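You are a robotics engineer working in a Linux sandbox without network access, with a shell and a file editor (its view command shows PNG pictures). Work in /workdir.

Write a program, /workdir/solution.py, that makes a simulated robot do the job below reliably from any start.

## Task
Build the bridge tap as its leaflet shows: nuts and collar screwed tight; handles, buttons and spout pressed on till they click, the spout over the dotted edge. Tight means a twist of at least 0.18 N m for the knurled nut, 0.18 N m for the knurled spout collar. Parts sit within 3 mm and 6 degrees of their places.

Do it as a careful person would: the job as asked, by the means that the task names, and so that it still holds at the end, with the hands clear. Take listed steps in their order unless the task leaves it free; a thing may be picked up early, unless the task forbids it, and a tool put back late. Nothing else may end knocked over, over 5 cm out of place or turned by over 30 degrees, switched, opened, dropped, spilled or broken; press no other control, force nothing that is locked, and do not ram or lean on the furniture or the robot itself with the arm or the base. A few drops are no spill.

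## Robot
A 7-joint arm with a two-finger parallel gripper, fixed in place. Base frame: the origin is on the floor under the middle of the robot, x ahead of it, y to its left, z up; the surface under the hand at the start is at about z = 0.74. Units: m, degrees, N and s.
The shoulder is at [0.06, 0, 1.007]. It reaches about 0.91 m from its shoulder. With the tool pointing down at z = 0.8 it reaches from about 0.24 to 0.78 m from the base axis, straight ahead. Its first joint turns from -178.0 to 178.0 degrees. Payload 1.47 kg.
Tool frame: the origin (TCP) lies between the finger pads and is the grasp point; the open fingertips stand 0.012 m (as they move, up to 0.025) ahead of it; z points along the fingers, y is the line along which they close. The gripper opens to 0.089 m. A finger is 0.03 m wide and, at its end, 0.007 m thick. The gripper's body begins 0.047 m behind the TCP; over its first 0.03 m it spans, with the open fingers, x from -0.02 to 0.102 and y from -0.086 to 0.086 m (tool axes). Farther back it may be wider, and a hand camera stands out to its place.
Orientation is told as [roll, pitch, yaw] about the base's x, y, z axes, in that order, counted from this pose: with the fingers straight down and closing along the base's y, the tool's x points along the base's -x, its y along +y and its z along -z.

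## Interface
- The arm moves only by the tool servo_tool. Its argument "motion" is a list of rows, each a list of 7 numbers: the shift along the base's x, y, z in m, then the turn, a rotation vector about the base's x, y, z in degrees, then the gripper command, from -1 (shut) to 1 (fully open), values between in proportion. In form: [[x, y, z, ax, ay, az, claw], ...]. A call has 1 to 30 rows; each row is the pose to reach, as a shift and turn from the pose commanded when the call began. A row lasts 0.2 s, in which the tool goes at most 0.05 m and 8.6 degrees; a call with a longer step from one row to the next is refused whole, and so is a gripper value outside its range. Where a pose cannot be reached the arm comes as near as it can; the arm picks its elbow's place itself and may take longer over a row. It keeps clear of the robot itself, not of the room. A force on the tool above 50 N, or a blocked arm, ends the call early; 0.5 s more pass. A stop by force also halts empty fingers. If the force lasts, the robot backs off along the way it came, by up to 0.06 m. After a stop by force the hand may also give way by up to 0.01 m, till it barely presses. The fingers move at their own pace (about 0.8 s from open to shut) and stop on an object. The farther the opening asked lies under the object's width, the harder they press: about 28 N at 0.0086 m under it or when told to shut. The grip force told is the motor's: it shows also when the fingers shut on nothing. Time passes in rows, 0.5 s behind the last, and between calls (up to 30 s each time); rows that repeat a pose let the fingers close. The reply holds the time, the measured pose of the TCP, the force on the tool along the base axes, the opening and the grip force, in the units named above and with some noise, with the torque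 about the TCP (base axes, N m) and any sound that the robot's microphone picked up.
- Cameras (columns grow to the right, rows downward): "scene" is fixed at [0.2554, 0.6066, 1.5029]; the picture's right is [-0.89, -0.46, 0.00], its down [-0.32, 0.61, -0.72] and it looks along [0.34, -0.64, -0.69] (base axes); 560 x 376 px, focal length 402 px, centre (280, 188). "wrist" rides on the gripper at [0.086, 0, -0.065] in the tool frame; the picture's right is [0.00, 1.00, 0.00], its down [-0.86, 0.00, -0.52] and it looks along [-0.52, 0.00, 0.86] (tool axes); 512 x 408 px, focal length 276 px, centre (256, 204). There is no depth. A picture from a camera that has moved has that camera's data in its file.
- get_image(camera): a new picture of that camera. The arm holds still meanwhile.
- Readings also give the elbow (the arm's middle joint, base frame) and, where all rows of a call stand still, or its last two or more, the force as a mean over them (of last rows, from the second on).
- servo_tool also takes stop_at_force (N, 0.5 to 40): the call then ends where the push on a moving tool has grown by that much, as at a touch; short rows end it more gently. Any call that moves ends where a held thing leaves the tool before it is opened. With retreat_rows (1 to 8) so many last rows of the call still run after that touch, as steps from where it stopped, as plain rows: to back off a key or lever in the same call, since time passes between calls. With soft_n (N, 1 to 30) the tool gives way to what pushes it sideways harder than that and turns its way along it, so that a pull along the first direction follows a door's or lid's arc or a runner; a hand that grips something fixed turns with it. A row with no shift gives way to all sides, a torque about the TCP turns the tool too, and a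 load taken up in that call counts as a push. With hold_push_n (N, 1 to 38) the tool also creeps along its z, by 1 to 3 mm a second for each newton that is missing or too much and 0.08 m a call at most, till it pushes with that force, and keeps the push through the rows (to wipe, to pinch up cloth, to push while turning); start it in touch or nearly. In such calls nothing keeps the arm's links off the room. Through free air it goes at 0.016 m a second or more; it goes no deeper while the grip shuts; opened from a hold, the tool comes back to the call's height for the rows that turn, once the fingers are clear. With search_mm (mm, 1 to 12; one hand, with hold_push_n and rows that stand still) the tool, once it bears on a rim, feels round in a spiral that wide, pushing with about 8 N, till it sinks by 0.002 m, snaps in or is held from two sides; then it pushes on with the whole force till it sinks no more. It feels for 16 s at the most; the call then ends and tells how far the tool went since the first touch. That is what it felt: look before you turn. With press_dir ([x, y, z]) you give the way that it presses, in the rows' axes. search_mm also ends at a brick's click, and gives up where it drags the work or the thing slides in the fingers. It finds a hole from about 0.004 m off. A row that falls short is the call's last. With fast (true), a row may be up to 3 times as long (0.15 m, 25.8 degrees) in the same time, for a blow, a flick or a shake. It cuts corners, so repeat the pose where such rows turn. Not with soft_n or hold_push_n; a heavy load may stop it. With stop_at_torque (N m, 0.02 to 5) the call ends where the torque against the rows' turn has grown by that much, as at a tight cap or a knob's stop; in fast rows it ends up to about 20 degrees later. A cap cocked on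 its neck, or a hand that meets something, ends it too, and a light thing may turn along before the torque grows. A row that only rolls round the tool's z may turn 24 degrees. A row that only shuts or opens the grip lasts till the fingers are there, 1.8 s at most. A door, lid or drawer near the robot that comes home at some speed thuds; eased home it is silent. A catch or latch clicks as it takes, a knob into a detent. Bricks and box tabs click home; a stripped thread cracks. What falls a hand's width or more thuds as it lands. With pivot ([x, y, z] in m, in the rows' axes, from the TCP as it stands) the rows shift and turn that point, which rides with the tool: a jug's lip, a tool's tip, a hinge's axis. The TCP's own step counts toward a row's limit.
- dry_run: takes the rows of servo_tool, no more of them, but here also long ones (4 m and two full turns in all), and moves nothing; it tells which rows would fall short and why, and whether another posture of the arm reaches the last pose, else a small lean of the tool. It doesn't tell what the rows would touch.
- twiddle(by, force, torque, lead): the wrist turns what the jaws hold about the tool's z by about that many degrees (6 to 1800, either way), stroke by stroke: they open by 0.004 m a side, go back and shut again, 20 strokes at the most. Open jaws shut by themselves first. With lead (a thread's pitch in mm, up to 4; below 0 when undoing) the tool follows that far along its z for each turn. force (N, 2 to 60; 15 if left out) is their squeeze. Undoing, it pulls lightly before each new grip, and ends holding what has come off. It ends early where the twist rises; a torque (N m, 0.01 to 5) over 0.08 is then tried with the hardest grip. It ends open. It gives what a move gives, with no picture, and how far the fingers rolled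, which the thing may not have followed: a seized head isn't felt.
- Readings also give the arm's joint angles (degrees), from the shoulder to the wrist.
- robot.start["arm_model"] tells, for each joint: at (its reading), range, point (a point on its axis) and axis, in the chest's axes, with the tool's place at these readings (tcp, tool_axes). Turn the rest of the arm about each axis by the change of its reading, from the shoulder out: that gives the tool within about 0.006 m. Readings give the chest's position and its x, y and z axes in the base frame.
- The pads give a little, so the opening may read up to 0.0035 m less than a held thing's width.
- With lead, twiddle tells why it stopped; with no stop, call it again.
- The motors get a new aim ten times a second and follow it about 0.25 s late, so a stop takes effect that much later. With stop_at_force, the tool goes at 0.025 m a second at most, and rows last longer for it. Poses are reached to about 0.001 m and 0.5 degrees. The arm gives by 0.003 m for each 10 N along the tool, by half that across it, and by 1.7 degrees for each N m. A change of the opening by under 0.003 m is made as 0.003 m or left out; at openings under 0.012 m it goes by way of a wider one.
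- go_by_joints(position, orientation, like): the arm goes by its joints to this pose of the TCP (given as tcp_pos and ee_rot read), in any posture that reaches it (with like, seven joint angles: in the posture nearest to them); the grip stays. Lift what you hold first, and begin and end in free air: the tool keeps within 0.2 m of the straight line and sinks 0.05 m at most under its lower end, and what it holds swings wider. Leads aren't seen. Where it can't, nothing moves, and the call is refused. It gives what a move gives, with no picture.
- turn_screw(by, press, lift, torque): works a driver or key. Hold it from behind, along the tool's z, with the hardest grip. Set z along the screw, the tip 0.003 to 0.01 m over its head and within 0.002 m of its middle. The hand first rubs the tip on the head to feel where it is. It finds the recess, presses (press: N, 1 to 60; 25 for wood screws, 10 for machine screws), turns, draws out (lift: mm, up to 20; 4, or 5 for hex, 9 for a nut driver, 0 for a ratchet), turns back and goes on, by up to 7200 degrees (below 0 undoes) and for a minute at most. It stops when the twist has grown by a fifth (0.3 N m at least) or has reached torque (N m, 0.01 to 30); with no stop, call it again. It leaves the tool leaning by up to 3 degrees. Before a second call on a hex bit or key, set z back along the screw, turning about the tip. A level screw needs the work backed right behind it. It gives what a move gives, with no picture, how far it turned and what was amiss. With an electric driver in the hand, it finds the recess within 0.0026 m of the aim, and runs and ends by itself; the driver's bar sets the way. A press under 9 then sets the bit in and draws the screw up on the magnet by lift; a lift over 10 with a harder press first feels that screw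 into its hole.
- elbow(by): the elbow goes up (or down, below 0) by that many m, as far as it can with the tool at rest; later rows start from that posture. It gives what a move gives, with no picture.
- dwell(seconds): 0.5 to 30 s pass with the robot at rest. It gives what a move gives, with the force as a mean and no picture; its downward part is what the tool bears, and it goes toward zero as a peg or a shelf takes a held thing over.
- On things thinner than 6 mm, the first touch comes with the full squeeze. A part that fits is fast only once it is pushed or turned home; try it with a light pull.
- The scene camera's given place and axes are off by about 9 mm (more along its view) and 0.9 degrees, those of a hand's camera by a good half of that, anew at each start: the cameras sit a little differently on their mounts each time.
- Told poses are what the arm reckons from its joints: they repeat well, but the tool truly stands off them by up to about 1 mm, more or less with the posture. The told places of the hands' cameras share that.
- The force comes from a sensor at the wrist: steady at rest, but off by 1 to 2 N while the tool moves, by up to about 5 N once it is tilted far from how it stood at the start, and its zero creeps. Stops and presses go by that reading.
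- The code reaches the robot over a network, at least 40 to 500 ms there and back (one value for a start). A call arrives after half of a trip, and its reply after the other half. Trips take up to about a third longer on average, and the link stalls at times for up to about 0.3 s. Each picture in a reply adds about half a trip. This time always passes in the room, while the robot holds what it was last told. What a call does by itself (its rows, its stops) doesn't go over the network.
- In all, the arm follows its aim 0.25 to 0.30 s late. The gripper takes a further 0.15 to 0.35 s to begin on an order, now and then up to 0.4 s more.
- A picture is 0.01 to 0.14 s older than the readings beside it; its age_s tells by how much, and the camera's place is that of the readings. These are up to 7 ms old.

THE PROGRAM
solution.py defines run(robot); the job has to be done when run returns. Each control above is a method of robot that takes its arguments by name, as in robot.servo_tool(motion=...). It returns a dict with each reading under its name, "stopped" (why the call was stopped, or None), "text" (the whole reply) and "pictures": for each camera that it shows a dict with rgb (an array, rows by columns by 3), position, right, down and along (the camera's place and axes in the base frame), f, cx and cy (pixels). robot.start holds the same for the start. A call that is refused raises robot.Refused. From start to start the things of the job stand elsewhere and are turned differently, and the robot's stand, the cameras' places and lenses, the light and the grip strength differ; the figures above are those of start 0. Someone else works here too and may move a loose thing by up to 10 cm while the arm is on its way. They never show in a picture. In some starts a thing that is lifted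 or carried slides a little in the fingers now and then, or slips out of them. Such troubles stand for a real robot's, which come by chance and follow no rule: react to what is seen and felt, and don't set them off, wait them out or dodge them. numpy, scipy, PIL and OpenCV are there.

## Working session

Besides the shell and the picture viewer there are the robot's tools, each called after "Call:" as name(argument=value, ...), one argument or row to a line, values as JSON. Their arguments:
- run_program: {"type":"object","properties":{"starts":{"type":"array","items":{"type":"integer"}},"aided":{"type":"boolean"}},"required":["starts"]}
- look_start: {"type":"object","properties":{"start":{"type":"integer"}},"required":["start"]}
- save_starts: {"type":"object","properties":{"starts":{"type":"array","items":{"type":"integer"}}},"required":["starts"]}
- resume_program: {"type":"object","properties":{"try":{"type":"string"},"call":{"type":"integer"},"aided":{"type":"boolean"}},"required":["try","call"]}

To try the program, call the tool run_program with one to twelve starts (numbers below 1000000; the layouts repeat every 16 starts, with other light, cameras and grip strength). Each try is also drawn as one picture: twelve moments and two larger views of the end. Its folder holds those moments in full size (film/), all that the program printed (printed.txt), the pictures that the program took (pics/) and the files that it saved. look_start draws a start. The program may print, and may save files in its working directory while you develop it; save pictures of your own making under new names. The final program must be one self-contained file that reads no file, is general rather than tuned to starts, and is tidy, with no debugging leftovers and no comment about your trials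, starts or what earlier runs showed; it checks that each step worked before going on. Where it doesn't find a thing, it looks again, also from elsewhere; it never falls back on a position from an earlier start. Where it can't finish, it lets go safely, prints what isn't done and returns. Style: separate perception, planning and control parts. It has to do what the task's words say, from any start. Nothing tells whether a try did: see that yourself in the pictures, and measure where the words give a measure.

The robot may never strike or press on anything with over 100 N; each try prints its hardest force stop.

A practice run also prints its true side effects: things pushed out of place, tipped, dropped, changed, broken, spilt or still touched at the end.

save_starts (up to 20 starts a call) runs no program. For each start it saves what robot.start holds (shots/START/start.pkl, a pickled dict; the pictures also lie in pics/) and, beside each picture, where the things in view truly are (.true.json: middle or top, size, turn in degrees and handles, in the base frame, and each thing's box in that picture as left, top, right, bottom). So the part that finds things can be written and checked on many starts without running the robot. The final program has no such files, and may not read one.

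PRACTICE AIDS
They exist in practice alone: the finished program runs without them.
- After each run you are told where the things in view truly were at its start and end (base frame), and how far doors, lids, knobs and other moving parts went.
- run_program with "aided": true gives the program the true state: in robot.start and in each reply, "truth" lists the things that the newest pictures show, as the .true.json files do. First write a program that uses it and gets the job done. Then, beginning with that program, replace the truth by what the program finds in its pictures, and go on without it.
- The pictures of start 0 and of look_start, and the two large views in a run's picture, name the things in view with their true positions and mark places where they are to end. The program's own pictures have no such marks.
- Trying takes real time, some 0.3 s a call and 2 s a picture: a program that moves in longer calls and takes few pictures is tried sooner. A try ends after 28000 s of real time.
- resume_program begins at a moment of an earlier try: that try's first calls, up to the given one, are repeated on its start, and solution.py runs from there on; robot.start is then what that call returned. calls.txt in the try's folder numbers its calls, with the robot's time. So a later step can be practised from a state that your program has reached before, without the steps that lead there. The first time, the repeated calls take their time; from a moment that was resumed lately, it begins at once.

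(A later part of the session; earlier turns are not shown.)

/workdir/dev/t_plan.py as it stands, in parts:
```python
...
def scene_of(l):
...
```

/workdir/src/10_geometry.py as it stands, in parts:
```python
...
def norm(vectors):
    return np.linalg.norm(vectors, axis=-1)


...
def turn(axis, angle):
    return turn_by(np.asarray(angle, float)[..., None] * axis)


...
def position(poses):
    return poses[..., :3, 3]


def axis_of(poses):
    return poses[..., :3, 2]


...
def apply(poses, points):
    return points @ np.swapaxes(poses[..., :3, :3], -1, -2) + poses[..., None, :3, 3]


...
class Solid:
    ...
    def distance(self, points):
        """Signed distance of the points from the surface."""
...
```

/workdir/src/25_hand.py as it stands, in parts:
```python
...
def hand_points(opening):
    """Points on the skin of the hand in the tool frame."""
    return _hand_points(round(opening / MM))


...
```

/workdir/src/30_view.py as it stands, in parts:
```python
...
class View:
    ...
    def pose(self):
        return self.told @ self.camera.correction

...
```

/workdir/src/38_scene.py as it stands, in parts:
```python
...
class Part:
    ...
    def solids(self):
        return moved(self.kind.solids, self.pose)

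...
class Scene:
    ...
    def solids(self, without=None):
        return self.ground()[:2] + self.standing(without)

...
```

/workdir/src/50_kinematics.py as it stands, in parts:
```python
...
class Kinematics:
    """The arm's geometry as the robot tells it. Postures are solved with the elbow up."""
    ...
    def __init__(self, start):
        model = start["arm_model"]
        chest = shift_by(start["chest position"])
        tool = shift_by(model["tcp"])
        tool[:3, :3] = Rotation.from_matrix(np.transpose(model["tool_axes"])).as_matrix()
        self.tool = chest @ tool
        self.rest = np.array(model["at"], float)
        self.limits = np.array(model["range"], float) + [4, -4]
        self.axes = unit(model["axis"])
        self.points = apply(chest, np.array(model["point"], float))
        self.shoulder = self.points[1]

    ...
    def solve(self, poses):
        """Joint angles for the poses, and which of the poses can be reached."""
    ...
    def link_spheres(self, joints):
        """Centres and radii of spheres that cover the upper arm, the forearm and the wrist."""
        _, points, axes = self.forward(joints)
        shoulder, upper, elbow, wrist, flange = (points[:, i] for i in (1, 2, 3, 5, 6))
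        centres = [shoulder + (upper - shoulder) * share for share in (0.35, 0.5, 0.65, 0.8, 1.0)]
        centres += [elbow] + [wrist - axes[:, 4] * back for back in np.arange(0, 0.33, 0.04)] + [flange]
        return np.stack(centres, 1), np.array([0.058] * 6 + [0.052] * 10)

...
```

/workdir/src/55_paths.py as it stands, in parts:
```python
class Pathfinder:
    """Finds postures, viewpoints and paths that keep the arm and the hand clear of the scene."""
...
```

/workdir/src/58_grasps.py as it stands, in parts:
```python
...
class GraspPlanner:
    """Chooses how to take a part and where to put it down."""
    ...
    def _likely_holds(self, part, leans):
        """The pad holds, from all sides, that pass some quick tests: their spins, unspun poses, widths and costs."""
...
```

```bash
cd /workdir/dev; cat > t_x.py <<'E'
from t_plan import *
for l,k,R in((10,NUT,.86),(10,RED_BUTTON,.72)):
    d,sc=scene_of(l); kin=Kinematics(d['start']); gp=GraspPlanner(Pathfinder(kin,sc))
    p=min([p for p in sc.loose if p.kind is k],key=lambda p:abs(norm((p.middle-kin.shoulder)[:2])-R))
    sc.loose=[q for q in sc.loose[1:] if SMALL_KINDS.index(q.kind)>=SMALL_KINDS.index(k)]
    sp,po,w,c=gp._likely_holds(p,np.arange(-180,180,7.5)); G=turn(Z,sp)@po; T=p.pose@G
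    J,re=kin.solve(T); ce,ra=kin.link_spheres(J); S=sc.solids(p); D=np.array([s.distance(ce)-ra for s in S]); m=D.min((0,2)); m[~re]=-1
    seen=set()
    for i in np.argsort(-m):
        key=tuple(T[i,:3,:3].round(2).ravel())
        if key in seen or len(seen)>7: continue
        seen.add(key)
        a,b=np.unravel_index(D[:,i].argmin(),D[:,i].shape); H=np.array([s.distance(apply(T[i],hand_points(w[i]+.008))) for s in S[2:]]); h,q=np.unravel_index(H.argmin(),H.shape)
        print('%.3f'%m[i],'solid',position(S[a].pose),'sphere',b,ce[i,b],'axis',axis_of(T[i]).round(2),J[i].round(),'| hand %.3f'%H.min(),hand_points(w[i]+.008)[q],position(S[2+h].pose))
print(kin.points,kin.limits); print(d['start']['arm_model'].keys())
E
OMP_NUM_THREADS=1 python3 t_x.py; ls ../runs/*_start42/film | head -20
```

```text
-0.019 solid [0.363 0.293 0.87 ] sphere 5 [0.285 0.192 1.043] axis [ 0.85  0.36 -0.38] [  41.   73.    0.   51. -121.   19.  129.] | hand -0.008 [ 0.008 -0.045 -0.196] [0.521 0.521 0.814]
-0.019 solid [0.363 0.293 0.87 ] sphere 5 [0.288 0.188 1.043] axis [ 0.56  0.43 -0.71] [39. 73.  0. 53. -7.  9.  8.] | hand 0.020 [-0.062  0.    -0.068] [0.623 0.465 0.77 ]
-0.021 solid [0.363 0.293 0.87 ] sphere 5 [0.287 0.19  1.041] axis [ 0.56  0.74 -0.38] [  40.   73.    0.   49.  128.   15. -134.] | hand 0.002 [-0.062 -0.02  -0.125] [0.605 0.446 0.77 ]
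-0.022 solid [0.363 0.293 0.87 ] sphere 5 [0.281 0.196 1.04 ] axis [ 0.48  0.63 -0.61] [ 42.  74.   0.  50.  66.  10. -73.] | hand 0.008 [-0.062 -0.02  -0.087] [0.623 0.465 0.77 ]
-0.023 solid [0.363 0.293 0.87 ] sphere 5 [0.298 0.177 1.038] axis [ 0.63  0.49 -0.61] [ 37.  74.   0.  55. -33.  -2.  33.] | hand 0.014 [-0.062 -0.02  -0.087] [0.605 0.483 0.77 ]
-0.023 solid [0.363 0.293 0.87 ] sphere 5 [0.29  0.186 1.04 ] axis [ 0.73  0.31 -0.61] [ 39.  74.   0.  50. -68.  14.  77.] | hand 0.004 [-0.023 -0.04  -0.196] [0.521 0.521 0.814]
-0.023 solid [0.363 0.293 0.87 ] sphere 5 [0.29  0.186 1.039] axis [ 0.8   0.34 -0.5 ] [ 39.  74.   0.  49. -95.  14. 104.] | hand -0.004 [-0.008 -0.045 -0.196] [0.521 0.521 0.814]
-0.025 solid [0.363 0.293 0.87 ] sphere 5 [0.288 0.189 1.038] axis [ 0.43  0.56 -0.71] [ 40.  74.   0.  49.  36.  16. -44.] | hand 0.017 [-0.062 -0.02  -0.068] [0.623 0.465 0.77 ]
0.025 solid [0.521 0.521 0.814] sphere 15 [0.587 0.478 0.927] axis [-0.14  0.22 -0.97] [ 41.  64.   0.  49.  16.  65. -88.] | hand -0.004 [ 0.058 -0.023 -0.063] [0.521 0.521 0.814]
0.025 solid [0.363 0.293 0.87 ] sphere 5 [0.277 0.188 1.086] axis [-0.14  0.22 -0.97] [41. 64.  0. 49. 16. 65. 92.] | hand -0.001 [-0.015  0.026  0.008] [0.521 0.521 0.814]
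0.020 solid [0.521 0.521 0.814] sphere 15 [0.575 0.472 0.927] axis [-0.08  0.25 -0.97] [ 42.  58.   0.  61.  17.  55. 106.] | hand -0.006 [-0.018  0.035 -0.013] [0.521 0.521 0.814]
0.018 solid [0.521 0.521 0.814] sphere 15 [0.578 0.492 0.931] axis [-0.07  0.11 -0.99] [43. 66.  0. 46.  8. 67. 98.] | hand -0.005 [-0.037  0.035 -0.085] [0.521 0.521 0.814]
0.018 solid [0.521 0.521 0.814] sphere 15 [0.578 0.492 0.931] axis [-0.07  0.11 -0.99] [ 43.  66.   0.  46.   8.  67. -82.] | hand -0.005 [ 0.037 -0.035 -0.085] [0.521 0.521 0.814]
0.008 solid [0.363 0.293 0.87 ] sphere 5 [0.262 0.211 1.064] axis [-0.  0. -1.] [  46.   69.    0.   39.   -0.   72. -136.] | hand -0.008 [ 0.037  0.    -0.085] [0.521 0.521 0.814]
0.006 solid [0.521 0.521 0.814] sphere 15 [0.55  0.525 0.934] axis [ 0.12 -0.06 -0.99] [  48.   67.    0.   43.   -8.   68. -102.] | hand -0.011 [ 0.037 -0.017 -0.085] [0.521 0.521 0.814]
0.006 solid [0.521 0.521 0.814] sphere 15 [0.55  0.525 0.934] axis [ 0.12 -0.06 -0.99] [48. 67.  0. 43. -8. 68. 78.] | hand -0.011 [-0.037  0.017 -0.085] [0.521 0.521 0.814]
[[ 0.06   0.     1.007]
 [ 0.06   0.     1.007]
 [-0.016 -0.169  1.234]
 [ 0.023 -0.149  1.262]
 [ 0.299  0.039  1.372]
 [ 0.299  0.039  1.372]
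 [ 0.359  0.086  1.275]] [[-171.  171.]
 [-112.  114.]
 [-171.  171.]
 [   1.  177.]
 [-171.  171.]
 [ -91.  174.]
 [-171.  171.]]
dict_keys(['at', 'range', 'point', 'axis', 'slides', 'tcp', 'tool_axes'])
00_0s.png
01_19s.png
02_35s.png
03_59s.png
04_75s.png
05_91s.png
06_108s.png
07_130s.png
08_154s.png
09_192s.png
10_226s.png
11_253s.png
```

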